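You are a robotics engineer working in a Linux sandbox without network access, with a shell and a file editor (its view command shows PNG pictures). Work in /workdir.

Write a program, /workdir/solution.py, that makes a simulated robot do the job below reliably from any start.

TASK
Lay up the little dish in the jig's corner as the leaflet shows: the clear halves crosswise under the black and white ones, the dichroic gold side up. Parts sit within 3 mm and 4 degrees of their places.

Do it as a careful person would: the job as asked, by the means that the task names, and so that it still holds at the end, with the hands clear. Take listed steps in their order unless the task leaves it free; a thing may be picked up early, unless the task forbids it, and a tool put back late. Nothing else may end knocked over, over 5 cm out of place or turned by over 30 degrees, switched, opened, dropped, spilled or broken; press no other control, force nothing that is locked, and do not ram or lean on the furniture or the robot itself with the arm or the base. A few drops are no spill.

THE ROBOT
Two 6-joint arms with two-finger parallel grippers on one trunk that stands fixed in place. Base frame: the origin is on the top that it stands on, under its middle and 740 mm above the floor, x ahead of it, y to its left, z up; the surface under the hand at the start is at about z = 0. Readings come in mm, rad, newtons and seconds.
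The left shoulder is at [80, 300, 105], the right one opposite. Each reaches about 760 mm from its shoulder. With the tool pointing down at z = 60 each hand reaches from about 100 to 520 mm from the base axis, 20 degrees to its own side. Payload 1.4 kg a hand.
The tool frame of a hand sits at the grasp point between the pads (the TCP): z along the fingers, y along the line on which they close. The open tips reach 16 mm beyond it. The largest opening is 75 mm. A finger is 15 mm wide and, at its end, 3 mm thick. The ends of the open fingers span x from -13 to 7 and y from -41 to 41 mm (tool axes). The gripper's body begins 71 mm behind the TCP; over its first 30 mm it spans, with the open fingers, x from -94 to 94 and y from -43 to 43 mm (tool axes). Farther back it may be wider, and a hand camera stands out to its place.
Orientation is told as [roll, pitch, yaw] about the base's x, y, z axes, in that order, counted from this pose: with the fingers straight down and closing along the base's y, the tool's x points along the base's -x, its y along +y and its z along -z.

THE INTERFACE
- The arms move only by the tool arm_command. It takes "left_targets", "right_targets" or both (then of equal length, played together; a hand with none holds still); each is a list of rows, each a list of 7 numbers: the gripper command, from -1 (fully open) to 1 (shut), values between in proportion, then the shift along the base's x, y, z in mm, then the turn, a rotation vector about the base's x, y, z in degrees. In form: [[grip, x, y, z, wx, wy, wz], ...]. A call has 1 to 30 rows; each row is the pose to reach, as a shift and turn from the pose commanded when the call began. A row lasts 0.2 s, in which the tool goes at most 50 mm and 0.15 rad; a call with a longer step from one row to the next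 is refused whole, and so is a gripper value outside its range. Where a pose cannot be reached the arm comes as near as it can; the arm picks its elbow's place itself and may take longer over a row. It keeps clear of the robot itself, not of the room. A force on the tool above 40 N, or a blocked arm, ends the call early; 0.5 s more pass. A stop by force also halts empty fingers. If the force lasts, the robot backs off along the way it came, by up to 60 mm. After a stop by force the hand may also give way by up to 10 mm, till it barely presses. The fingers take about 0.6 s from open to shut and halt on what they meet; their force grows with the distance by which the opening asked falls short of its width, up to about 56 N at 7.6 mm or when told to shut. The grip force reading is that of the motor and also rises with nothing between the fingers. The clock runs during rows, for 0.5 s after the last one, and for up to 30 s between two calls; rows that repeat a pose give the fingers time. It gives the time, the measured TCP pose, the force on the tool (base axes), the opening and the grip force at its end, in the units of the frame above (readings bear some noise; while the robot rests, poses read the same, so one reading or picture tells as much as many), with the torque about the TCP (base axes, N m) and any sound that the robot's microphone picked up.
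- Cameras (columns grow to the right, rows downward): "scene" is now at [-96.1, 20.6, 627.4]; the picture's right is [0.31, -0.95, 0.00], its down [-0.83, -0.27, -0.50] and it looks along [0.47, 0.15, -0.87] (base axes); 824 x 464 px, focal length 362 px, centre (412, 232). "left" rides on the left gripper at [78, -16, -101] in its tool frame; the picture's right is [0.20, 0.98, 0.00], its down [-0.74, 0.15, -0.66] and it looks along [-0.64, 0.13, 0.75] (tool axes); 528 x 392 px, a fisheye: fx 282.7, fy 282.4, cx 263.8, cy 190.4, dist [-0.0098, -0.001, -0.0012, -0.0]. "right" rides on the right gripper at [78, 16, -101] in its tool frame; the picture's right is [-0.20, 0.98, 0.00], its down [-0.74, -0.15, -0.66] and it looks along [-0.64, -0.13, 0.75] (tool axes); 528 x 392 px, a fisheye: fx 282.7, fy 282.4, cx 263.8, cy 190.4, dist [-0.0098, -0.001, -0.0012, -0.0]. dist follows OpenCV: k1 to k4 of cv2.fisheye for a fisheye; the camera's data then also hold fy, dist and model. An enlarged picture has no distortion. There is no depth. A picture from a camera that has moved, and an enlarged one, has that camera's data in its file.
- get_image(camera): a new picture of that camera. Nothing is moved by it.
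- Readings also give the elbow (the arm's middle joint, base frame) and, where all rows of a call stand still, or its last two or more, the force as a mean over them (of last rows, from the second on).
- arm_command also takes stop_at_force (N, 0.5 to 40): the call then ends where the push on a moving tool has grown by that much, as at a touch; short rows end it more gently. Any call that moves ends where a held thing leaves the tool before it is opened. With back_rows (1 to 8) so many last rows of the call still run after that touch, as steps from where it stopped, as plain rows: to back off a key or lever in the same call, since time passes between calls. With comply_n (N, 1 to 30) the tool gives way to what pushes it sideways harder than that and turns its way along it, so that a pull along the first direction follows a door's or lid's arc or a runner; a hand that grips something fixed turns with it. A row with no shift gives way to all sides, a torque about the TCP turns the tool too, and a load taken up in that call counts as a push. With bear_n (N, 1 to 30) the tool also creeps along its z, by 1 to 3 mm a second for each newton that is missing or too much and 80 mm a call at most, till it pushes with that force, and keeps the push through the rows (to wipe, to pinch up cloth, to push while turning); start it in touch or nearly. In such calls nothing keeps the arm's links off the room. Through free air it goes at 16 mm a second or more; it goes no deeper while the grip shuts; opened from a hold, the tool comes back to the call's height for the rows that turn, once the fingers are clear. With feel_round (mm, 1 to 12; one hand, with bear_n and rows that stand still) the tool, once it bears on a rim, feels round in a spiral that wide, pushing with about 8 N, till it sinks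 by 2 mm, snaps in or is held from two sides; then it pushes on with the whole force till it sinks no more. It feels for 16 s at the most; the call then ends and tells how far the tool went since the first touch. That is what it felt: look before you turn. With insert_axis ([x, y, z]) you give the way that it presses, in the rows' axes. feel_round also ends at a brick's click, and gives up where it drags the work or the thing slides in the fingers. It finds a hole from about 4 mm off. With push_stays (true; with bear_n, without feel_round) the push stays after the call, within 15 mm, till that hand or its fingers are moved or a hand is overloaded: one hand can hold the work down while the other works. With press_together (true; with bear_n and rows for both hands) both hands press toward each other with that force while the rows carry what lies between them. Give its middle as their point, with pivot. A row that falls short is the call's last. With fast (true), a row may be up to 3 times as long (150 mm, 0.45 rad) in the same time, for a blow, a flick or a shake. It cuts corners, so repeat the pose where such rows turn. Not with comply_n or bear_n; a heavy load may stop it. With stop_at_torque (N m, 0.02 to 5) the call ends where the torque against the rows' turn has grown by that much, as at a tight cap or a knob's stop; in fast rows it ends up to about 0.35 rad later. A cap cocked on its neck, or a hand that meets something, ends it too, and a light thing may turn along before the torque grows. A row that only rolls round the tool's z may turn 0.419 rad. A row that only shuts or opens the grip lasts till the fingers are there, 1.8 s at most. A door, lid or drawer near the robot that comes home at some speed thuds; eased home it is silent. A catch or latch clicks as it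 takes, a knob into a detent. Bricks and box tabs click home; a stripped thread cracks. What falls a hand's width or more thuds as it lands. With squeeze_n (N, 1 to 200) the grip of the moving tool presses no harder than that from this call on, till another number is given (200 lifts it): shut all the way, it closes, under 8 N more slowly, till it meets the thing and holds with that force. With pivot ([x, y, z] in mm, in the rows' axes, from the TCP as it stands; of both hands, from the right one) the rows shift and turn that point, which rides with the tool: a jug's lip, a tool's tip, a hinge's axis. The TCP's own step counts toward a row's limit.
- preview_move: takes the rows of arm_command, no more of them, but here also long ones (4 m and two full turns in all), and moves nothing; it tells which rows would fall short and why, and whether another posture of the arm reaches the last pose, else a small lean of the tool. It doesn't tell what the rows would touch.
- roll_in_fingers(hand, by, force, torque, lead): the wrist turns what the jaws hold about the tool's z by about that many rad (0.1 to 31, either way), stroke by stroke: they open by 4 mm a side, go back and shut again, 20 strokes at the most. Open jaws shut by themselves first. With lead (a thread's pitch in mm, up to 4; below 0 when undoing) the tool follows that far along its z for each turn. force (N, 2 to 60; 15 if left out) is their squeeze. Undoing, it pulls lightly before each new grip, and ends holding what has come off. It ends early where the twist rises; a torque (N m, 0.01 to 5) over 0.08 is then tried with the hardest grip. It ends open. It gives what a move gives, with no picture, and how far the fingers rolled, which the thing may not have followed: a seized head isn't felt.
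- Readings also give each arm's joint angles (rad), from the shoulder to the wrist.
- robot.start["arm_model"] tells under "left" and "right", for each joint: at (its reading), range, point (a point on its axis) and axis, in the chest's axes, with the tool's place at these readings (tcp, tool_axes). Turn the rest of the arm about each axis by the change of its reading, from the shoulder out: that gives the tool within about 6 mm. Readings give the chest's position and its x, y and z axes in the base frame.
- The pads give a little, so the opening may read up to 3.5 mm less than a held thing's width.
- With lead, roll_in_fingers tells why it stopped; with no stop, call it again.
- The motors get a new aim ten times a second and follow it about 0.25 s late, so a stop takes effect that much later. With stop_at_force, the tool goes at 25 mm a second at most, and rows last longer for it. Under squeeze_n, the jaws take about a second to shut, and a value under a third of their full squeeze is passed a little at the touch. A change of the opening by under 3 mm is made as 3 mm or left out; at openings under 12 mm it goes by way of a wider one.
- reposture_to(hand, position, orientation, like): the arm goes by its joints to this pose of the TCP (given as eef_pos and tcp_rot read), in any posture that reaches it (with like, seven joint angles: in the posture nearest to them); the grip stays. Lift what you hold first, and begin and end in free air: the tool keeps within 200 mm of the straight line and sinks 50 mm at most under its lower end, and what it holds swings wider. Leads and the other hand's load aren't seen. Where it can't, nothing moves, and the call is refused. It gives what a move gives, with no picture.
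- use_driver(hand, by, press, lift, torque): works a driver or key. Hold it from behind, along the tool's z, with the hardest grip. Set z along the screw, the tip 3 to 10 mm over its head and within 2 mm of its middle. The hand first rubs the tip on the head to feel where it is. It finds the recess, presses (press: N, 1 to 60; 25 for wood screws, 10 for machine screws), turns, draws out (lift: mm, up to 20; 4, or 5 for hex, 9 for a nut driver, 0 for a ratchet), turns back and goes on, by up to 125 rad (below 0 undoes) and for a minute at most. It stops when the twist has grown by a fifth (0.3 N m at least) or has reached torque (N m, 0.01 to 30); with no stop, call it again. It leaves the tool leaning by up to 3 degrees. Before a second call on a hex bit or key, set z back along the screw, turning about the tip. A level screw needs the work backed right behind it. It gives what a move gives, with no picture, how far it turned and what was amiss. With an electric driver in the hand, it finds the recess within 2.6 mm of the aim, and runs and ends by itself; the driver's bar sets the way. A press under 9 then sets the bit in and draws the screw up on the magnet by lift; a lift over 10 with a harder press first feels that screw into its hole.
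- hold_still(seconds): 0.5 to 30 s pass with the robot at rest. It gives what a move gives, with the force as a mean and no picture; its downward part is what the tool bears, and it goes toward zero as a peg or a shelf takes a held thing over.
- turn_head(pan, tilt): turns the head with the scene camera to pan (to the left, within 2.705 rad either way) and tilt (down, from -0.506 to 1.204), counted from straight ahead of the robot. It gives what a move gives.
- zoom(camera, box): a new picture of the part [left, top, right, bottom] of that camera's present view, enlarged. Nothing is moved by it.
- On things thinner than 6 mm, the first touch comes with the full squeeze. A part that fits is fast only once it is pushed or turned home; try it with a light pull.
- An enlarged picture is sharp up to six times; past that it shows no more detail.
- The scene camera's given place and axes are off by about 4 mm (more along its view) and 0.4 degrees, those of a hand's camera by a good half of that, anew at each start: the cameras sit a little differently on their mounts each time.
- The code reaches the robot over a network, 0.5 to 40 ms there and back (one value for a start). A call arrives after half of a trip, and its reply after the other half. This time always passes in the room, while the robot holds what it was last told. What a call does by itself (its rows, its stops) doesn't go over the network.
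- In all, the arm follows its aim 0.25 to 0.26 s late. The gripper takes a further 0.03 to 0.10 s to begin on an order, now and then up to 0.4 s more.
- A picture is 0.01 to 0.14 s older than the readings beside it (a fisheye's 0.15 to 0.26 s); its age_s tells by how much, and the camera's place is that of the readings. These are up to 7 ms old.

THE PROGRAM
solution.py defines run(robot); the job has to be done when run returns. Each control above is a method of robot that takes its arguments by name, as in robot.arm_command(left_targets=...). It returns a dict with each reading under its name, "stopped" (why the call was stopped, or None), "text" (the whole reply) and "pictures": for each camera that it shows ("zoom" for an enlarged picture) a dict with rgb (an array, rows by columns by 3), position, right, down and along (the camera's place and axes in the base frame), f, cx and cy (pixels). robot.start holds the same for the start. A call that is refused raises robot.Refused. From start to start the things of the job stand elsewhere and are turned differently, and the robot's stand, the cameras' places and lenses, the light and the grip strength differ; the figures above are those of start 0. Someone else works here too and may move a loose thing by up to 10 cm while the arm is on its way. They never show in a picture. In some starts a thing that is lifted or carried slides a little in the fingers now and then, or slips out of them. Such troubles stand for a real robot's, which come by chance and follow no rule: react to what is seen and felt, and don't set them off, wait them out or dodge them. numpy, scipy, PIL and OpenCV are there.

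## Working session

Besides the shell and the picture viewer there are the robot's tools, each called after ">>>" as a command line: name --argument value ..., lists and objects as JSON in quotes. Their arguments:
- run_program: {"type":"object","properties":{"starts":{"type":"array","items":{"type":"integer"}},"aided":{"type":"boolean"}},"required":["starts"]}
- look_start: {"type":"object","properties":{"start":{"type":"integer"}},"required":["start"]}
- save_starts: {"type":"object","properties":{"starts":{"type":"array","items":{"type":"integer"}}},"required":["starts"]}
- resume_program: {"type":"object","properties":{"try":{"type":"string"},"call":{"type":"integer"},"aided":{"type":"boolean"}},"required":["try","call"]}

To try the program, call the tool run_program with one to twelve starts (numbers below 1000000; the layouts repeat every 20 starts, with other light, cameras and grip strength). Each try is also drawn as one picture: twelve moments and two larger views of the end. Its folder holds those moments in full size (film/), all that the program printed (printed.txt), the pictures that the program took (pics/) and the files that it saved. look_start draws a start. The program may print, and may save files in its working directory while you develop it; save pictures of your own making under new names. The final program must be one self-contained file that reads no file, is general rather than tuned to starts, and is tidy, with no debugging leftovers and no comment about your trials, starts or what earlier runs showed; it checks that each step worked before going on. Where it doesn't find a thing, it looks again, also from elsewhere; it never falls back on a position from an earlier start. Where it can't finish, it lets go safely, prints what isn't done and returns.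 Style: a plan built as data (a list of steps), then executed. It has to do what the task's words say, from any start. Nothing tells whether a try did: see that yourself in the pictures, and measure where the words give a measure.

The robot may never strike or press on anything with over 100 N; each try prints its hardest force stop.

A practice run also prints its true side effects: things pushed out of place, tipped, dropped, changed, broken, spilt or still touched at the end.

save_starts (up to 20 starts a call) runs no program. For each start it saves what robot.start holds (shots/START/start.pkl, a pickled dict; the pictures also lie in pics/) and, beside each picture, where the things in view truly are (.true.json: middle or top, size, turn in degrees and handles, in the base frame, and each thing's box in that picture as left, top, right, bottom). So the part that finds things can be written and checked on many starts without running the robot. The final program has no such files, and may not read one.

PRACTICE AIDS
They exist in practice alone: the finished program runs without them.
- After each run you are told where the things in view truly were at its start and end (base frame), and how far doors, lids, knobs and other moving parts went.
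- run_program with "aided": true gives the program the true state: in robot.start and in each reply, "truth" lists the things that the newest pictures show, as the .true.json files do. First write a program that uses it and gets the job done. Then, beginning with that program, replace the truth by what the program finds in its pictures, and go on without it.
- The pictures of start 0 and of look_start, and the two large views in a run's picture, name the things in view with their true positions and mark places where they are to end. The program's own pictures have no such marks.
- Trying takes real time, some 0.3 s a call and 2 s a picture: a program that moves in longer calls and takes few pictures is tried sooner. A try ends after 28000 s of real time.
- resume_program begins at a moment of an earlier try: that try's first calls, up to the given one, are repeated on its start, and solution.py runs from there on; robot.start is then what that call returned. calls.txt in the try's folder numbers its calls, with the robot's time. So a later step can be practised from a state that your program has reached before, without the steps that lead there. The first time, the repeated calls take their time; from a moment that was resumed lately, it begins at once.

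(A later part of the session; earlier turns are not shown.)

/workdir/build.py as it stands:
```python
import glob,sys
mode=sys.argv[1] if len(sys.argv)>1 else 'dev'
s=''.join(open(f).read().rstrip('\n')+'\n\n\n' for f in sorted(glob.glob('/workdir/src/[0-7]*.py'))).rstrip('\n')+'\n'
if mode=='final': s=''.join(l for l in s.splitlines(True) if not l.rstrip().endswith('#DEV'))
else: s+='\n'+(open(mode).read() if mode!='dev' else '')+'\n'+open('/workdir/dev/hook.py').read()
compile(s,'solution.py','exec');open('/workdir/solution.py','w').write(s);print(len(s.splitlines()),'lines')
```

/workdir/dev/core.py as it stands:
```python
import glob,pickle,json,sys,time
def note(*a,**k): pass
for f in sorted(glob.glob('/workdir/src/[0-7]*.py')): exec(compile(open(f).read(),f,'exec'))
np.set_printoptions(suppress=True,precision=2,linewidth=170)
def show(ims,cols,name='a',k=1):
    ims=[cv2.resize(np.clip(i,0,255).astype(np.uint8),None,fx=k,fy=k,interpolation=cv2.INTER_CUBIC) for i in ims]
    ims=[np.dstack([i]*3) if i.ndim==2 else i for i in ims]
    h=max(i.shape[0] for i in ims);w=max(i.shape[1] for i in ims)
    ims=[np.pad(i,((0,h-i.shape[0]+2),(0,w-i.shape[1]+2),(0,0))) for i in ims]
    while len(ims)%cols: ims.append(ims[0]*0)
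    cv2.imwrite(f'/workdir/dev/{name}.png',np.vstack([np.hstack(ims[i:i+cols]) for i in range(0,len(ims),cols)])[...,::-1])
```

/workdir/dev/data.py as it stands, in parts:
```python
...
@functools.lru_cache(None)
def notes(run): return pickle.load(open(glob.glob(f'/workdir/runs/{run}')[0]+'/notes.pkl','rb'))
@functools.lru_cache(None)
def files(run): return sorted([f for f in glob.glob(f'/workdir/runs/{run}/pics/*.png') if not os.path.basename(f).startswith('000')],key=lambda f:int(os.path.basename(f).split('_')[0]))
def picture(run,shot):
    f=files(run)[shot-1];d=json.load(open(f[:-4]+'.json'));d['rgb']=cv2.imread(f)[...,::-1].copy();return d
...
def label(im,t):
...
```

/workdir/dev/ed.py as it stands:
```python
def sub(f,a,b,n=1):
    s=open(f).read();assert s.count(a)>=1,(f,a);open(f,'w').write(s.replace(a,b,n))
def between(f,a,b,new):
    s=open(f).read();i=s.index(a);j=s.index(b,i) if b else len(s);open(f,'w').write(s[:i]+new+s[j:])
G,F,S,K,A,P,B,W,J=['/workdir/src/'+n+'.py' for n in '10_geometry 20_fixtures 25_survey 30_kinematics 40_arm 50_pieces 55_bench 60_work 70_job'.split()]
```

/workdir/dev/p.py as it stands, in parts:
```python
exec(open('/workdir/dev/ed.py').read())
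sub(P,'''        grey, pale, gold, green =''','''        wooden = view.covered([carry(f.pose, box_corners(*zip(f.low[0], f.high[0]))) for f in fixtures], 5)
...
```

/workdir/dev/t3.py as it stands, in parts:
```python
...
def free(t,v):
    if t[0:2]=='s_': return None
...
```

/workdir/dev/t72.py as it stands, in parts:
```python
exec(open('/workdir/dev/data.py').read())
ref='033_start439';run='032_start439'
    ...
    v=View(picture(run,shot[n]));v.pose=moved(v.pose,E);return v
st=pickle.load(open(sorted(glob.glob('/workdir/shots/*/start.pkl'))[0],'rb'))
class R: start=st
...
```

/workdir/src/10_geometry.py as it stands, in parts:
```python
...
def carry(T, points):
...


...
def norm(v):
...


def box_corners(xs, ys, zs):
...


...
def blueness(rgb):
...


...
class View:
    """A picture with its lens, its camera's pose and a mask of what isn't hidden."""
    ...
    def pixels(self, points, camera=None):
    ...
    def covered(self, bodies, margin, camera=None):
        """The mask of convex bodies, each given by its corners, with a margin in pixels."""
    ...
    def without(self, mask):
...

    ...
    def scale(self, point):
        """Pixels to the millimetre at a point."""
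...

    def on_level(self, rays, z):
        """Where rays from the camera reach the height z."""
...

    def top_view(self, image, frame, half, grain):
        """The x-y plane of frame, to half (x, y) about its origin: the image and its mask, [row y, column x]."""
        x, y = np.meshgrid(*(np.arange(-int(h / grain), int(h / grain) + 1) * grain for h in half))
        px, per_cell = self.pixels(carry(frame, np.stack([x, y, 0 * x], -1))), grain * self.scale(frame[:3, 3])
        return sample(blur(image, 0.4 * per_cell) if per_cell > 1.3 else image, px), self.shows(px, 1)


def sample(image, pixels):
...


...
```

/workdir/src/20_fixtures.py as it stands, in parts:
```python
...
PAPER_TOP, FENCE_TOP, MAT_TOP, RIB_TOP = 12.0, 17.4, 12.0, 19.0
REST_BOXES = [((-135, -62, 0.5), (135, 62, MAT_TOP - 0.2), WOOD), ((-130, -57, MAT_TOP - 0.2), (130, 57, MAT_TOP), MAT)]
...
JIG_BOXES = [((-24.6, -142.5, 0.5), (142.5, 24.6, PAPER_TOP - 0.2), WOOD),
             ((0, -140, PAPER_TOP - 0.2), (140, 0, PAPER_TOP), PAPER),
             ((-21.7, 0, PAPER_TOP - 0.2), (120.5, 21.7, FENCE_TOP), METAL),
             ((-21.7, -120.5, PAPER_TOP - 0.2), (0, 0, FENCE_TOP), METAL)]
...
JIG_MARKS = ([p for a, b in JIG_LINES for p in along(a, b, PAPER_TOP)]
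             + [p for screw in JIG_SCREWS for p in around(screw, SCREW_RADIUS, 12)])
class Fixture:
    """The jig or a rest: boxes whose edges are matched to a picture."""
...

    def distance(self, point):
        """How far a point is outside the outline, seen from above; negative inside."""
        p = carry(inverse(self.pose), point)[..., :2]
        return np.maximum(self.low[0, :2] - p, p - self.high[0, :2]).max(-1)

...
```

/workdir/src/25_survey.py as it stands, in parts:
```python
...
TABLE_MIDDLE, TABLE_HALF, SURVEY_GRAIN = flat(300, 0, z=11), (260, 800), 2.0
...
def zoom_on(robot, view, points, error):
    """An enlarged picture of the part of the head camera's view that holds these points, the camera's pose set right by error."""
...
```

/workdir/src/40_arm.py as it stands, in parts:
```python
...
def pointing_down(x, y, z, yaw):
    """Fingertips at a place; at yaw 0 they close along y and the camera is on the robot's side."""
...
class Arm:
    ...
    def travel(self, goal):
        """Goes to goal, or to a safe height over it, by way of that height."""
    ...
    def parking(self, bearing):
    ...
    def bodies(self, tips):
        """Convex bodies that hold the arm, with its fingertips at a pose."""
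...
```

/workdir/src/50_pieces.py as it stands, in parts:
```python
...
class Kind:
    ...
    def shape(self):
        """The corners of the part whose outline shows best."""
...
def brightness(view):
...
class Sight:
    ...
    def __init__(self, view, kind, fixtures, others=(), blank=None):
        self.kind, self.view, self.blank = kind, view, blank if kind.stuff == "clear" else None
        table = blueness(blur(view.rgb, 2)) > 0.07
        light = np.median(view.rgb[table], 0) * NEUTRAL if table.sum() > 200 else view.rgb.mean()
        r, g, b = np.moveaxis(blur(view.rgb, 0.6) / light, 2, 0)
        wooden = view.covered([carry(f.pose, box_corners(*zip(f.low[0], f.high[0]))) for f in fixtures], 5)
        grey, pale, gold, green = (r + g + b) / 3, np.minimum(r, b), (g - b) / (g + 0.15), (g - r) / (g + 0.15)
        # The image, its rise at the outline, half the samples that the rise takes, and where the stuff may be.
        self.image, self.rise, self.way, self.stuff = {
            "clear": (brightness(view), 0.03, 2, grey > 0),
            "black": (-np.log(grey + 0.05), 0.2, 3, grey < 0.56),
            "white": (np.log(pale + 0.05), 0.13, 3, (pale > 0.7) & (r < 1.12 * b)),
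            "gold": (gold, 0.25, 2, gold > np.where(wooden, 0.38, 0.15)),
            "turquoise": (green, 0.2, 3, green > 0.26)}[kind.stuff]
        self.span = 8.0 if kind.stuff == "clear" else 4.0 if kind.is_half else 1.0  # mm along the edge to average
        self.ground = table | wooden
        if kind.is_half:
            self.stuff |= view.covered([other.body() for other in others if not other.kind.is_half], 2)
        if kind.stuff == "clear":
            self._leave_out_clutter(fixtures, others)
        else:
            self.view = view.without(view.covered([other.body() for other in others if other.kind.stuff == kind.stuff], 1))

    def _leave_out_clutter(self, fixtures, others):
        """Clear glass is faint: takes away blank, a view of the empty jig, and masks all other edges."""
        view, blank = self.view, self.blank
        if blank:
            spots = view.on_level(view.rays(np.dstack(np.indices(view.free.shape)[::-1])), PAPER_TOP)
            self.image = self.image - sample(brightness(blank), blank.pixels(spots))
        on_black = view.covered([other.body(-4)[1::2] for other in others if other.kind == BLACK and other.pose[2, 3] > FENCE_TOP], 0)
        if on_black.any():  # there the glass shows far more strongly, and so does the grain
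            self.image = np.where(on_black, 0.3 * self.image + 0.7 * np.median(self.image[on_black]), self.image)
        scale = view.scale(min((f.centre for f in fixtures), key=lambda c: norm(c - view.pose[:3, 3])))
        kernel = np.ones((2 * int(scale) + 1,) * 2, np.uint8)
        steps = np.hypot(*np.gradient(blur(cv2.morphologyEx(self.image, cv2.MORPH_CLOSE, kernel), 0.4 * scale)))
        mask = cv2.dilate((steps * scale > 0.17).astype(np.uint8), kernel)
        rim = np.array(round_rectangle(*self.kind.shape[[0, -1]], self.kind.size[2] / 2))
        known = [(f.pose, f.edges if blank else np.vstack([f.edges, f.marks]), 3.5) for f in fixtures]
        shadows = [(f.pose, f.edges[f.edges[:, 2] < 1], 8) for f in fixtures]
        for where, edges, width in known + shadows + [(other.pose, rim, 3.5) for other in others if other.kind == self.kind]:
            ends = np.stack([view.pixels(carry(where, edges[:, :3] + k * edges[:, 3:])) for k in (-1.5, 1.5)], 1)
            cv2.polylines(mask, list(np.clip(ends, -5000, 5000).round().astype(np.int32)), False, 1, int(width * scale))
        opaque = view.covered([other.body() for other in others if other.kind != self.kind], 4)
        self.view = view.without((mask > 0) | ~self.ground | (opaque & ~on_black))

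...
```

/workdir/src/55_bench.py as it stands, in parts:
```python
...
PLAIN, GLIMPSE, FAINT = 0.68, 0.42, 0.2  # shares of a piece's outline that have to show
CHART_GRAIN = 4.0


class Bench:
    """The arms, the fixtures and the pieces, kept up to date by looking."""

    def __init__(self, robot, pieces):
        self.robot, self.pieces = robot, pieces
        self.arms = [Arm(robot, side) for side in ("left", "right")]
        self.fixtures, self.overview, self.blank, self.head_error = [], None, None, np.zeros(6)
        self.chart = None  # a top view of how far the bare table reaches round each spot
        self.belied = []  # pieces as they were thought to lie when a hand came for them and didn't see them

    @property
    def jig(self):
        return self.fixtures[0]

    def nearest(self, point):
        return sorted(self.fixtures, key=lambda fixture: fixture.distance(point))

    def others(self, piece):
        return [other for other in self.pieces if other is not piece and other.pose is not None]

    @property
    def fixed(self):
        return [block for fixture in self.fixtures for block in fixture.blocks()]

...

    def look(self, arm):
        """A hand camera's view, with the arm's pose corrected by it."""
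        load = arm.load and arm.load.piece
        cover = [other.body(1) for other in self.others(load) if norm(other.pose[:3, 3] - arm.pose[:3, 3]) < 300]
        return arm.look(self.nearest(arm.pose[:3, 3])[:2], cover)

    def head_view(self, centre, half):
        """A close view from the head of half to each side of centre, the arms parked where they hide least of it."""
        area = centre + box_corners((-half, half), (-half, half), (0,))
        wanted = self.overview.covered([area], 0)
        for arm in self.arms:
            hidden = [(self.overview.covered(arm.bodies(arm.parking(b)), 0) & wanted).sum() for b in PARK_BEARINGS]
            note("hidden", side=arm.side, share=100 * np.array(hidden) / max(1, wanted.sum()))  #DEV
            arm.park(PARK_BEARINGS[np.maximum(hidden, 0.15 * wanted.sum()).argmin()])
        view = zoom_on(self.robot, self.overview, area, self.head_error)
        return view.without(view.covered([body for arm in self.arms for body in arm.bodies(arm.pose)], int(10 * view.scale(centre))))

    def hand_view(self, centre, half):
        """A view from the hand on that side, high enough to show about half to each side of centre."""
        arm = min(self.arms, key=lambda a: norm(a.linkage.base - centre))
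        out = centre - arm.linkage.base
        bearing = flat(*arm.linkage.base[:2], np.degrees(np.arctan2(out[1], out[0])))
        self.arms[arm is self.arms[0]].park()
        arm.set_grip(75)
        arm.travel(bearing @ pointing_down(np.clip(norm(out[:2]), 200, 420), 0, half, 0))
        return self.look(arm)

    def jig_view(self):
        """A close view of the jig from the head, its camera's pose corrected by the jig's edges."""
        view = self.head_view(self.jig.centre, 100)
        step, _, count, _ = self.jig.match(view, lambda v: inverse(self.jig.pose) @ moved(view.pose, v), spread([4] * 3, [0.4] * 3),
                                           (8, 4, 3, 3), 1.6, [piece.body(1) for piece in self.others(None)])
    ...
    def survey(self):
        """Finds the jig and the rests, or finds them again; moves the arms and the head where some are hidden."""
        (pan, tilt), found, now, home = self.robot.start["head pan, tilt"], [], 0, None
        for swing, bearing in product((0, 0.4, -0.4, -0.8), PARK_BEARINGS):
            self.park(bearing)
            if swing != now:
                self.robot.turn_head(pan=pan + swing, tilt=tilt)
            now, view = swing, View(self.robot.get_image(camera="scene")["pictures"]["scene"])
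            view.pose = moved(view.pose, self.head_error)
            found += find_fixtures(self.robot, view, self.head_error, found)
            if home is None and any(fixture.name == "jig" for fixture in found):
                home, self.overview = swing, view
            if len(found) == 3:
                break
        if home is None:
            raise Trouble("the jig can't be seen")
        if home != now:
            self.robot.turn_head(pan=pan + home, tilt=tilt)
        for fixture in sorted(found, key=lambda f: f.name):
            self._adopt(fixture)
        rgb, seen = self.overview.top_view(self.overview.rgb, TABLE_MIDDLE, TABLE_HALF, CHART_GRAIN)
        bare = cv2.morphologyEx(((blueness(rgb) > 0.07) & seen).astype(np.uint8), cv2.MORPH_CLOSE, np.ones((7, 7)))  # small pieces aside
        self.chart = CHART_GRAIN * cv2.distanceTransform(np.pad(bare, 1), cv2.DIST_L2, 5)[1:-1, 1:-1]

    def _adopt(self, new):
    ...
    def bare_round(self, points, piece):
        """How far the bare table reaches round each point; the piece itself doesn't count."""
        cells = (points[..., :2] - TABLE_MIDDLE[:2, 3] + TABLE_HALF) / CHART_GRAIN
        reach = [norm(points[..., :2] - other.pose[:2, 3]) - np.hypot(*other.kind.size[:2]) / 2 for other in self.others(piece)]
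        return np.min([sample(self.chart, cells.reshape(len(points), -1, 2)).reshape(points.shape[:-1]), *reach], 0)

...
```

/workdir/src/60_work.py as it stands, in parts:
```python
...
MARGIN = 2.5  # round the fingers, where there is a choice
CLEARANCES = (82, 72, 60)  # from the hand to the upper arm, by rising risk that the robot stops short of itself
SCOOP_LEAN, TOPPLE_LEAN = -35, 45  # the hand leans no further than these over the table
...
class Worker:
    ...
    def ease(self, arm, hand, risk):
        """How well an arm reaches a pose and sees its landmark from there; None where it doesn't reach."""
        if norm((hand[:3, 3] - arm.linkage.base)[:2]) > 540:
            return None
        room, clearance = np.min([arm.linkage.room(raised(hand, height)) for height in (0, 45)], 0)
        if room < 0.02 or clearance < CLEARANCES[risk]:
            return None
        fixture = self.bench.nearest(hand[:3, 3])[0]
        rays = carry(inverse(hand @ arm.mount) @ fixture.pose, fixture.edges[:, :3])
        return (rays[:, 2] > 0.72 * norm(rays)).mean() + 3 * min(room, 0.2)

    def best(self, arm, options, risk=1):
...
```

```bash
cd /workdir && cat > /tmp/e.py <<'EOF'
exec(open('/workdir/dev/ed.py').read())
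sub(B,'''CHART_GRAIN = 4.0

''','''CHART_GRAIN = 4.0
BULKY = cv2.getStructuringElement(cv2.MORPH_ELLIPSE, (19, 19))  # in a chart's cells: wider than any piece


def chart_of(mask):
    """A top view of the table that tells how far a mask reaches round each spot."""
    return CHART_GRAIN * cv2.distanceTransform(mask.astype(np.uint8), cv2.DIST_L2, 5)


def read_chart(chart, points):
    cells = (points[..., :2] - TABLE_MIDDLE[:2, 3] + TABLE_HALF) / CHART_GRAIN
    return sample(chart, cells.reshape(len(points), -1, 2)).reshape(points.shape[:-1])

''')
sub(B,'''        self.chart = None  # a top view of how far the bare table reaches round each spot
''','''        self.bare, self.leeway = None, None  # charts: how far it is to anything, and to the leaflet or other bulky things
''')
sub(B,'''        view = zoom_on(self.robot, self.overview, area, self.head_error)
        return view.without(view.covered([body for arm in self.arms for body in arm.bodies(arm.pose)], int(10 * view.scale(centre))))
''','''        view = self._without_bulky(zoom_on(self.robot, self.overview, area, self.head_error))
        return view.without(view.covered([body for arm in self.arms for body in arm.bodies(arm.pose)], int(10 * view.scale(centre))))
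''')
sub(B,'''        arm.travel(bearing @ pointing_down(np.clip(norm(out[:2]), 200, 420), 0, half, 0))
        return self.look(arm)
''','''        arm.travel(bearing @ pointing_down(np.clip(norm(out[:2]), 200, 420), 0, half, 0))
        return self._without_bulky(self.look(arm))

    def _without_bulky(self, view):
        """Masks the leaflet and the like: their edges and shadows would pass for glass."""
        return view.without(read_chart(self.leeway, view.spots(TABLE_MIDDLE[2, 3])) < 15)
''')
sub(B,'''        rgb, seen = self.overview.top_view(self.overview.rgb, TABLE_MIDDLE, TABLE_HALF, CHART_GRAIN)
        bare = cv2.morphologyEx(((blueness(rgb) > 0.07) & seen).astype(np.uint8), cv2.MORPH_CLOSE, np.ones((7, 7)))  # small pieces aside
        self.chart = CHART_GRAIN * cv2.distanceTransform(np.pad(bare, 1), cv2.DIST_L2, 5)[1:-1, 1:-1]
''','''        self._draw_charts(parked)

    def _draw_charts(self, arms):
        """Charts the table from the overview; arms holds the bodies of the arms as it shows them."""
        view = self.overview
        rgb, seen = view.top_view(view.rgb, TABLE_MIDDLE, TABLE_HALF, CHART_GRAIN)
        bare = cv2.morphologyEx(((blueness(rgb) > 0.07) & seen).astype(np.uint8), cv2.MORPH_CLOSE, np.ones((7, 7)))  # small pieces aside
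        known = view.covered(arms + [fixture.body for fixture in self.fixtures], 5)
        strange = view.without(known).top_view(view.rgb, TABLE_MIDDLE, TABLE_HALF, CHART_GRAIN)[1] & (bare == 0)
        self.bare = chart_of(np.pad(bare, 1))[1:-1, 1:-1]
        self.leeway = chart_of(1 - cv2.morphologyEx(strange.astype(np.uint8), cv2.MORPH_OPEN, BULKY))
''')
sub(B,'''                home, self.overview = swing, view
''','''                home, self.overview, parked = swing, view, self.arm_bodies()
''')
sub(B,'''view.covered([body for arm in self.arms for body in arm.bodies(arm.pose)], int(10''','''view.covered(self.arm_bodies(), int(10''')
sub(B,'''    def look(self, arm):
''','''    def arm_bodies(self):
        return [body for arm in self.arms for body in arm.bodies(arm.pose)]

    def look(self, arm):
''')
sub(B,'''        cells = (points[..., :2] - TABLE_MIDDLE[:2, 3] + TABLE_HALF) / CHART_GRAIN
        reach =''','''        reach =''')
sub(B,"np.min([sample(self.chart, cells.reshape(len(points), -1, 2)).reshape(points.shape[:-1]), *reach], 0)","np.min([read_chart(self.bare, points), *reach], 0)")
sub(G,'''    def top_view(self, image''','''    def spots(self, z):
        """For each pixel the point that it shows at the height z."""
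        return self.on_level(self.rays(np.dstack(np.indices(self.free.shape)[::-1])), z)

    def top_view(self, image''')
sub(P,'''            spots = view.on_level(view.rays(np.dstack(np.indices(view.free.shape)[::-1])), PAPER_TOP)
            self.image = self.image - sample(brightness(blank), blank.pixels(spots))
''','''            self.image = self.image - sample(brightness(blank), blank.pixels(view.spots(PAPER_TOP)))
''')
sub(P,"view.covered([carry(f.pose, box_corners(*zip(f.low[0], f.high[0]))) for f in fixtures], 5)","view.covered([fixture.body for fixture in fixtures], 5)")
sub(F,'''    def distance(self, point):''','''    @property
    def body(self):
        """The corners of its board."""
        return carry(self.pose, box_corners(*zip(self.low[0], self.high[0])))

    def distance(self, point):''')
sub(W,'''        fixture = self.bench.nearest(hand[:3, 3])[0]
        rays =''','''        fixture = self.bench.nearest(hand[:3, 3])[0]
        if fixture.distance(hand[:3, 3]) > 0 and read_chart(self.bench.leeway, hand[None, :3, 3])[0] < LEEWAY:
            return None
        rays =''')
sub(W,'''CLEARANCES = (''','''LEEWAY = 60.0  # from the fingertips to the leaflet and the like
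CLEARANCES = (''')
EOF
python3 /tmp/e.py && python3 build.py && cat > dev/t73.py <<'EOF'
exec(open('/workdir/dev/data.py').read())
st=pickle.load(open(sorted(glob.glob('/workdir/shots/*/start.pkl'))[0],'rb'))
class R: start=st
done=set();ims=[]
for p in sorted(glob.glob('/workdir/runs/0[23][0378]_*'))[::-1]:
    run=os.path.basename(p);lay=int(run.split('start')[1])%20
    if int(run[:3])<26 or lay in done or not os.path.exists(p+'/notes.pkl'): continue
    done.add(lay);N=notes(run);stock=[k for t,k in N if t=='stock'][0]
    b=Bench(R,[]);b.fixtures=[Fixture('jig',JIG_BOXES,stock['fixtures'][0],JIG_MARKS)]+[Fixture('rest',REST_BOXES,T) for T in stock['fixtures'][1:]]
    sh=next(i for i,f in enumerate(files(run)) if 'scene' in f)+1;b.overview=View(picture(run,sh))
    b._draw_charts([x for a in b.arms for x in a.bodies(a.parking(20))])
    rgb,seen=b.overview.top_view(b.overview.rgb,TABLE_MIDDLE,TABLE_HALF,CHART_GRAIN);rgb=label(rgb*seen[...,None],'').astype(float)
    rgb[b.leeway<60]=.7*rgb[b.leeway<60]+[70,70,0];rgb[b.leeway==0]=.5*rgb[b.leeway==0]+[120,0,0]
    im=np.clip(rgb,0,255).astype(np.uint8).transpose(1,0,2)[::-1,::-1].copy();cv2.putText(im,str(lay),(5,20),0,.6,(255,255,255),2);ims.append(im)
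    J=b.jig.pose;print(lay,read_chart(b.leeway,carry(J,[(25,-14,0),(75,-25,0),(140,-25,0),(25,-140,0),(75,-140,0)])).round().tolist(),end='; ')
show(ims,4)
EOF
python3 dev/t73.py
```

```text
2010 lines
19 [77.0, 90.0, 96.0, 203.0, 205.0]; 16 [106.0, 104.0, 86.0, 227.0, 214.0]; 18 [135.0, 142.0, 142.0, 261.0, 257.0]; 17 [136.0, 155.0, 163.0, 262.0, 270.0]; 14 [97.0, 111.0, 115.0, 223.0, 226.0]; 13 [111.0, 114.0, 103.0, 237.0, 229.0]; 12 [71.0, 91.0, 103.0, 197.0, 206.0]; 10 [107.0, 122.0, 124.0, 233.0, 237.0]; 9 [140.0, 142.0, 132.0, 266.0, 257.0]; 7 [109.0, 112.0, 101.0, 235.0, 227.0]; 6 [102.0, 116.0, 123.0, 228.0, 231.0]; 3 [118.0, 138.0, 149.0, 244.0, 253.0]; 1 [136.0, 133.0, 115.0, 257.0, 243.0]; 0 [123.0, 144.0, 157.0, 249.0, 259.0]; 15 [67.0, 83.0, 88.0, 193.0, 198.0]; 11 [117.0, 129.0, 134.0, 243.0, 244.0]; 8 [107.0, 113.0, 113.0, 233.0, 228.0]; 5 [132.0, 150.0, 155.0, 258.0, 265.0]; 4 [82.0, 104.0, 121.0, 204.0, 217.0]; 2 [81.0, 92.0, 95.0, 207.0, 207.0]; 
```

View /workdir/dev/a.png

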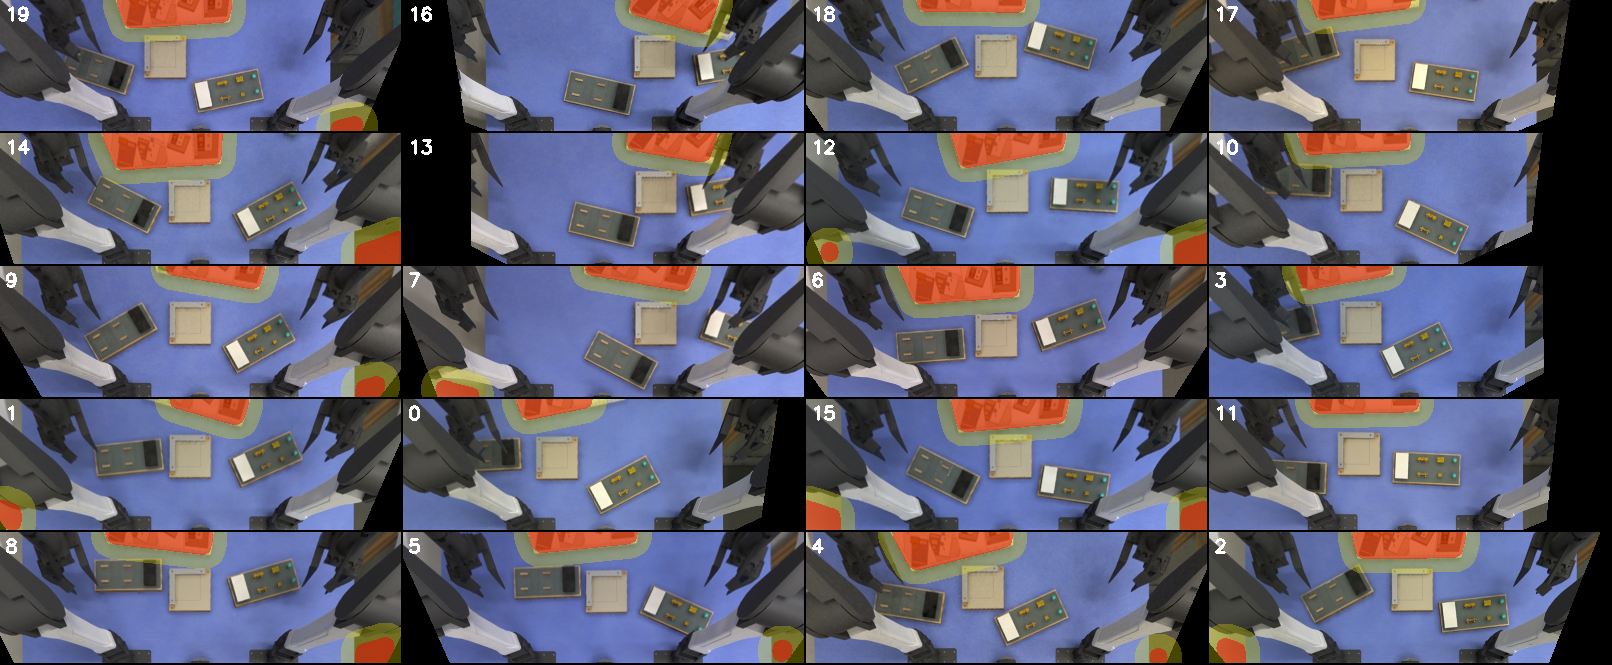

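```bash
cd /workdir; ls; wc -l src/*; cat build.py; md5sum solution.py final_032.py
```

```text
build.py
dev
final_032.py
pics
runs
shots
solution.py
src
src_bak_013
src_bak_017
src_bak_018
src_bak_019
src_bak_023
src_bak_026
src_bak_028
src_bak_031
start0
    15 src/00_head.py
   233 src/10_geometry.py
   127 src/20_fixtures.py
   107 src/25_survey.py
    68 src/30_kinematics.py
   245 src/40_arm.py
   307 src/50_pieces.py
   262 src/55_bench.py
   425 src/60_work.py
   186 src/70_job.py
  1975 total
import glob,sys
mode=sys.argv[1] if len(sys.argv)>1 else 'dev'
s=''.join(open(f).read().rstrip('\n')+'\n\n\n' for f in sorted(glob.glob('/workdir/src/[0-7]*.py'))).rstrip('\n')+'\n'
if mode=='final': s=''.join(l for l in s.splitlines(True) if not l.rstrip().endswith('#DEV'))
else: s+='\n'+(open(mode).read() if mode!='dev' else '')+'\n'+open('/workdir/dev/hook.py').read()
compile(s,'solution.py','exec');open('/workdir/solution.py','w').write(s);print(len(s.splitlines()),'lines')
dfe1709830820ffc1e02c434d55f4ea0  solution.py
f3c715e0b4686aa878463859fd0c9195  final_032.py
```

```bash
cd /workdir; cat src/55_bench*; cat dev/t72.py
```

```text
# ---------------------------------------------------------------- what is known of the table

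PLAIN, GLIMPSE, FAINT = 0.68, 0.42, 0.2  # shares of a piece's outline that have to show
CHART_GRAIN = 4.0
BULKY = cv2.getStructuringElement(cv2.MORPH_ELLIPSE, (19, 19))  # in a chart's cells: wider than any piece


def chart_of(mask):
    """A top view of the table that tells how far a mask reaches round each spot."""
    return CHART_GRAIN * cv2.distanceTransform(mask.astype(np.uint8), cv2.DIST_L2, 5)


def read_chart(chart, points):
    cells = (points[..., :2] - TABLE_MIDDLE[:2, 3] + TABLE_HALF) / CHART_GRAIN
    return sample(chart, cells.reshape(len(points), -1, 2)).reshape(points.shape[:-1])


class Bench:
    """The arms, the fixtures and the pieces, kept up to date by looking."""

    def __init__(self, robot, pieces):
        self.robot, self.pieces = robot, pieces
        self.arms = [Arm(robot, side) for side in ("left", "right")]
        self.fixtures, self.overview, self.blank, self.head_error = [], None, None, np.zeros(6)
        self.bare, self.leeway = None, None  # charts: how far it is to anything, and to the leaflet or other bulky things
        self.belied = []  # pieces as they were thought to lie when a hand came for them and didn't see them

    @property
    def jig(self):
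        return self.fixtures[0]

    def nearest(self, point):
        return sorted(self.fixtures, key=lambda fixture: fixture.distance(point))

    def others(self, piece):
        return [other for other in self.pieces if other is not piece and other.pose is not None]

    @property
    def fixed(self):
        return [block for fixture in self.fixtures for block in fixture.blocks()]

    def blocks(self, piece=None, bearing=False):
        """Everything but the piece itself; with bearing, also without what lies on it."""
        others = [other for other in self.others(piece) if not (bearing and piece.pose is not None and other.lies_on(piece))]
        return self.fixed + [other.block for other in others]

    def park(self, bearing=PARK_BEARINGS[0]):
        for arm in self.arms:
            arm.park(bearing)

    def arm_bodies(self):
        return [body for arm in self.arms for body in arm.bodies(arm.pose)]

    def look(self, arm):
        """A hand camera's view, with the arm's pose corrected by it."""
        load = arm.load and arm.load.piece
        cover = [other.body(1) for other in self.others(load) if norm(other.pose[:3, 3] - arm.pose[:3, 3]) < 300]
        return arm.look(self.nearest(arm.pose[:3, 3])[:2], cover)

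    def head_view(self, centre, half):
        """A close view from the head of half to each side of centre, the arms parked where they hide least of it."""
        area = centre + box_corners((-half, half), (-half, half), (0,))
        wanted = self.overview.covered([area], 0)
        for arm in self.arms:
            hidden = [(self.overview.covered(arm.bodies(arm.parking(b)), 0) & wanted).sum() for b in PARK_BEARINGS]
            note("hidden", side=arm.side, share=100 * np.array(hidden) / max(1, wanted.sum()))  #DEV
            arm.park(PARK_BEARINGS[np.maximum(hidden, 0.15 * wanted.sum()).argmin()])
        view = self._without_bulky(zoom_on(self.robot, self.overview, area, self.head_error))
        return view.without(view.covered(self.arm_bodies(), int(10 * view.scale(centre))))

    def hand_view(self, centre, half):
        """A view from the hand on that side, high enough to show about half to each side of centre."""
        arm = min(self.arms, key=lambda a: norm(a.linkage.base - centre))
        out = centre - arm.linkage.base
        bearing = flat(*arm.linkage.base[:2], np.degrees(np.arctan2(out[1], out[0])))
        self.arms[arm is self.arms[0]].park()
        arm.set_grip(75)
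        arm.travel(bearing @ pointing_down(np.clip(norm(out[:2]), 200, 420), 0, half, 0))
        return self._without_bulky(self.look(arm))

    def _without_bulky(self, view):
        """Masks the leaflet and the like: their edges and shadows would pass for glass."""
        return view.without(read_chart(self.leeway, view.spots(TABLE_MIDDLE[2, 3])) < 15)

    def jig_view(self):
        """A close view of the jig from the head, its camera's pose corrected by the jig's edges."""
        view = self.head_view(self.jig.centre, 100)
        step, _, count, _ = self.jig.match(view, lambda v: inverse(self.jig.pose) @ moved(view.pose, v), spread([4] * 3, [0.4] * 3),
                                           (8, 4, 3, 3), 1.6, [piece.body(1) for piece in self.others(None)])
        if count < 60:
            raise Trouble("the jig isn't where it was")
        centre, corrected = self.jig.centre, moved(view.pose, step)
        if self.blank is None or norm(view.pixels(centre, corrected) - view.pixels(centre)) > view.scale(centre):
            view.pose, self.head_error = corrected, self.head_error + step
        note("jig_view", step=step, count=count, pose=view.pose)  #DEV
        return view

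    def survey(self):
        """Finds the jig and the rests, or finds them again; moves the arms and the head where some are hidden."""
        (pan, tilt), found, now, home = self.robot.start["head pan, tilt"], [], 0, None
        for swing, bearing in product((0, 0.4, -0.4, -0.8), PARK_BEARINGS):
            self.park(bearing)
            if swing != now:
                self.robot.turn_head(pan=pan + swing, tilt=tilt)
            now, view = swing, View(self.robot.get_image(camera="scene")["pictures"]["scene"])
            view.pose = moved(view.pose, self.head_error)
            found += find_fixtures(self.robot, view, self.head_error, found)
            if home is None and any(fixture.name == "jig" for fixture in found):
                home, self.overview, parked = swing, view, self.arm_bodies()
            if len(found) == 3:
                break
        if home is None:
            raise Trouble("the jig can't be seen")
        if home != now:
            self.robot.turn_head(pan=pan + home, tilt=tilt)
        for fixture in sorted(found, key=lambda f: f.name):
            self._adopt(fixture)
        self._draw_charts(parked)

    def _draw_charts(self, arms):
        """Charts the table from the overview; arms holds the bodies of the arms as it shows them."""
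        view = self.overview
        rgb, seen = view.top_view(view.rgb, TABLE_MIDDLE, TABLE_HALF, CHART_GRAIN)
        bare = cv2.morphologyEx(((blueness(rgb) > 0.07) & seen).astype(np.uint8), cv2.MORPH_CLOSE, np.ones((7, 7)))  # small pieces aside
        known = view.covered(arms + [fixture.body for fixture in self.fixtures], 5)
        strange = view.without(known).top_view(view.rgb, TABLE_MIDDLE, TABLE_HALF, CHART_GRAIN)[1] & (bare == 0)
        self.bare = chart_of(np.pad(bare, 1))[1:-1, 1:-1]
        self.leeway = chart_of(1 - cv2.morphologyEx(strange.astype(np.uint8), cv2.MORPH_OPEN, BULKY))

    def _adopt(self, new):
        """Adds a fixture, or moves the known one, with what lies on it, to where it now is."""
        known = [f for f in self.fixtures if f.name == new.name and norm(f.centre - new.centre) < 130]
        if not known:
            self.fixtures.append(new)
            return
        old = min(known, key=lambda f: norm(f.centre - new.centre))
        turned = wrap(yaw_of(new.pose) - yaw_of(old.pose), 180)
        if norm(old.centre - new.centre) > 3 or abs(turned) > 1.5:
            change = flat(*new.pose[:2, 3], yaw_of(old.pose) + turned) @ inverse(old.pose)
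            for piece in self.others(None):
                if old.distance(piece.pose[:3, 3]) < 0:
                    piece.pose = change @ piece.pose
            old.pose = change @ old.pose

    def take_stock(self):
        """Finds the fixtures, the pieces where they are laid out, and so the ribs under them."""
        self.survey()
        self.jig_view()  # it corrects the head camera's pose, so the rests are measured again
        del self.fixtures[1:]
        self.survey()
        self.blank = self.jig_view()
        self.sweep({piece: [piece.kind] for piece in self.pieces}, self._rest_views(self.head_view) + self._rest_views(self.hand_view))
        for piece in self.pieces:
            if piece.pose is None:
                self.locate(piece)
        for rest in self.fixtures[1:]:
            rest.ribs = [(inverse(rest.pose) @ where, size) for piece in self.others(None)
                         if rest.distance(piece.pose[:3, 3]) < 0 for where, size in piece.kind.ribs_under(piece.pose)]

    def in_jig(self, piece):
        return piece.pose is not None and self.jig.distance(piece.pose[:3, 3]) < 0

    def sight(self, piece, view, blank=None):
        return Sight(view, piece.kind, self.fixtures, self.others(piece), blank)

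    def confirm(self, piece, sight, doubt=0.08):
        """Whether the piece shows where it is thought to be; its pose is then measured anew."""
        T = sight.fit_resting(self.blocks(piece, True), piece.pose)
        if tilt_of(T) > tilt_of(piece.pose) + 5:  # what bears it may not be quite where it is thought to be
            T = min(sight.fit(piece.pose, spread(5, 5, 0.1, 0.2, 0.2, 6)), T, key=lambda T: np.dot(sight.votes(T), (-1, 2)))
        pro, contra = sight.votes(T)
        if piece.kind == CLEAR:  # so little of it may show that the fit goes astray
            kept = sight.votes(piece.pose)
            if kept[0] - 2 * kept[1] + 0.05 > pro - 2 * contra or kept[1] < min(0.03, kept[0] - 0.05):
                T, (pro, contra) = piece.pose, kept
        note("confirm", name=piece.kind.name, pro=pro, contra=contra, d=gap(T, piece.pose), pose=T)  #DEV
        shows = pro > 0.05 and contra < (0.2 if piece.kind == CLEAR else doubt) * pro
        piece.pose = T if shows else piece.pose
        return shows

    def candidates(self, piece, sight, near, radius, turns=90):
        """The piece's poses within radius of near, the likeliest first, each with the shares of its outline for and against it."""
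        taken = [other.pose for other in self.others(piece)
                 if other.kind.name == piece.kind.name or (piece.kind == CLEAR and other.kind.is_half)]
        for T in sight.find(self.blocks(piece, True), near, radius, turns):
            if not any(piece.kind.shares_sides(T, other) for other in taken):
                note("search", name=piece.kind.name, over=sight.kind.overturn, radius=radius, pro=sight.votes(T)[0], contra=sight.votes(T)[1], at=T[:3, 3], yaw=yaw_of(T), tilt=tilt_of(T), pose=T)  #DEV
                taken.append(T)
                yield T, *sight.votes(T)

    def search(self, piece, sight, near, radius, turns=90, doubt=0.3):
        """Whether the piece shows within radius of near, with so much doubt at most; its pose is then set."""
        T, pro, contra = next(self.candidates(piece, sight, near, radius, turns), (near, 0.0, 1.0))
        shows = pro > GLIMPSE and contra < (min(0.55, 2 * doubt) if piece.kind == CLEAR else doubt) * pro
        if piece.kind == CLEAR:  # other pieces hide much of it; in the corner the fences do too
            cornered = sight.blank and abs(T[2, 3] - PAPER_TOP) < 1
            shows = shows or pro > max(0.07 if cornered else FAINT, 5 * contra)
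        if shows:
            piece.kind, piece.pose = sight.kind, T
        return shows

    def _rest_views(self, viewer):
        ends = [carry(rest.pose, (x, 0, RIB_TOP)) for rest in self.fixtures[1:] for x in (-62, 62)]
        return [(viewer, end, 90) for end in sorted(ends, key=lambda p: -abs(p[1]))]

    def sweep(self, wanted, views):
        """Looks for pieces (each with the ways it may lie) in one view (viewer, centre, half its width) after the other,
        till all are plain to see. For those that never are, the best glimpse will do."""
        glimpses = {piece: [] for piece in sorted(wanted, key=lambda piece: piece.kind == CLEAR)}
        for viewer, centre, half in views:
            with suppress(Trouble):
                view = glimpses and viewer(centre, half)
                for piece, seen in list(glimpses.items()):
                    for kind in wanted[piece]:
                        sight = Sight(view, kind, self.fixtures, self.others(piece))
                        for T, pro, contra in islice(self.candidates(piece, sight, pose(position=centre), half - 5), 3):
                            belied = sum(kind == wrong.kind and norm(gap(T, wrong.pose)[:2]) < 15 for wrong in self.belied)
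                            if pro > FAINT:
                                seen.append((pro - 2 * contra - 0.35 * belied - 0.1 * bool(kind.overturn), view, kind, T))
                    seen[:] = sorted(seen, key=lambda glimpse: -glimpse[0])[:10]
                    if seen and seen[0][0] > PLAIN:
                        piece.kind, piece.pose = glimpses.pop(piece)[0][2:]
        for piece, seen in glimpses.items():
            if not any(self.search(piece, Sight(view, kind, self.fixtures, self.others(piece)), T, 10, 12) for _, view, kind, T in seen):
                piece.pose = None

    def locate(self, piece):
        """Looks for a piece where it was last, then all over the table, with the head and with a hand."""
        last = (self.jig.centre if piece.pose is None else piece.pose[:3, 3]) * [1, 1, 0] + [0, 0, 14]
        spots = sorted(box_corners((190, 360, 500), range(-595, 596, 170), (14,)), key=lambda p: norm(p - last))
        tiles = [(self.head_view, spot, 130) for spot in spots]
        self.sweep({piece: POSTURES[piece.kind.name]}, [(self.head_view, last, 90), *tiles[:4], (self.hand_view, last, 110),
                                                        *tiles[4:], *self._rest_views(self.hand_view)])

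    def inspect(self):
        """Looks at the jig and measures the pieces in it, the upper ones first."""
        view = self.jig_view()
        for piece in sorted(self.others(None), key=lambda p: -p.pose[2, 3]):
            if self.in_jig(piece):
                sight = self.sight(piece, view, self.blank)
                if piece.kind == CLEAR and any(other.lies_on(piece) for other in self.others(piece)):
                    if sight.votes(piece.pose)[1] < 0.2:  # too little of it shows to measure it
                        continue
                if not (self.confirm(piece, sight) or self.search(piece, sight, piece.pose, 110)):
                    self.locate(piece)

    def bare_round(self, points, piece):
        """How far the bare table reaches round each point; the piece itself doesn't count."""
        reach = [norm(points[..., :2] - other.pose[:2, 3]) - np.hypot(*other.kind.size[:2]) / 2 for other in self.others(piece)]
        return np.min([read_chart(self.bare, points), *reach], 0)

    def spots_on_rests(self, piece):
        """Places on the rests' mats with room for a piece."""
        spots = np.vstack([carry(rest.pose, footprint(220, 70, 10)) for rest in self.fixtures[1:]]) + [0, 0, MAT_TOP]
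        area = spots[:, None] + footprint(*[np.hypot(*piece.kind.size[:2]) + 12] * 2)
        return spots[np.abs(height_map(self.blocks(), area) - MAT_TOP).max(1) < 0.1]

    def spots_on_table(self, piece, spacing=12):
        """Places on the bare table near a fixture with room for a piece and the fingers."""
        spots, radius = footprint(400, 1000, spacing) + (300, 0, 0), np.hypot(*piece.kind.size[:2]) / 2
        near = np.min([fixture.distance(spots) for fixture in self.fixtures], 0) < radius + 70
        return spots[near & (self.bare_round(spots, piece) > radius + 20)]
exec(open('/workdir/dev/data.py').read())
ref='033_start439';run='032_start439'
N=notes(ref);F=world(ref);stock=[k for t,k in N if t=='stock'][0]
for f,T in zip(F,stock['fixtures']): print(norm(gap(f.pose,T)).round(1),end=' ')
P=[Piece(kind_of(n),T) for n,T in stock['pieces']]
P[0].pose=F[0].pose@flat(50,-25,0,12)
fs={int(os.path.basename(f).split('_')[0]):f for f in files(run)}
shot={n:i+1 for i,n in enumerate(sorted(fs))}
jv=[k for t,k in N if t=='jig_view'][2];E=gap(jv['pose'],View(picture(ref,jv['shot'])).pose)
def zv(n):
    v=View(picture(run,shot[n]));v.pose=moved(v.pose,E);return v
st=pickle.load(open(sorted(glob.glob('/workdir/shots/*/start.pkl'))[0],'rb'))
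class R: start=st
b=Bench(R,P);b.fixtures=F;pc=P[1];pc.pose=None
if __name__=='__main__' and len(sys.argv)>1:
  ims=[]
  for n in sorted(fs):
    if int(sys.argv[1])<=n<=int(sys.argv[2]) and 'zoom' in fs[n]:
        v=zv(n);c=v.on_level(v.rays(np.array([412.,232])),14);s=Sight(v,CLEAR,F,b.others(pc))
        C=list(islice(b.candidates(pc,s,pose(position=c),125),3))
        print(n,c.round()[:2],[(T[:3,3].round().astype(int).tolist(),round(yaw_of(T)),round(float(p),2),round(float(q),2)) for T,p,q in C if p>.2])
        ims.append(label(cv2.resize(v.rgb,(330,186),interpolation=cv2.INTER_AREA),n))
  show(ims,5)
```

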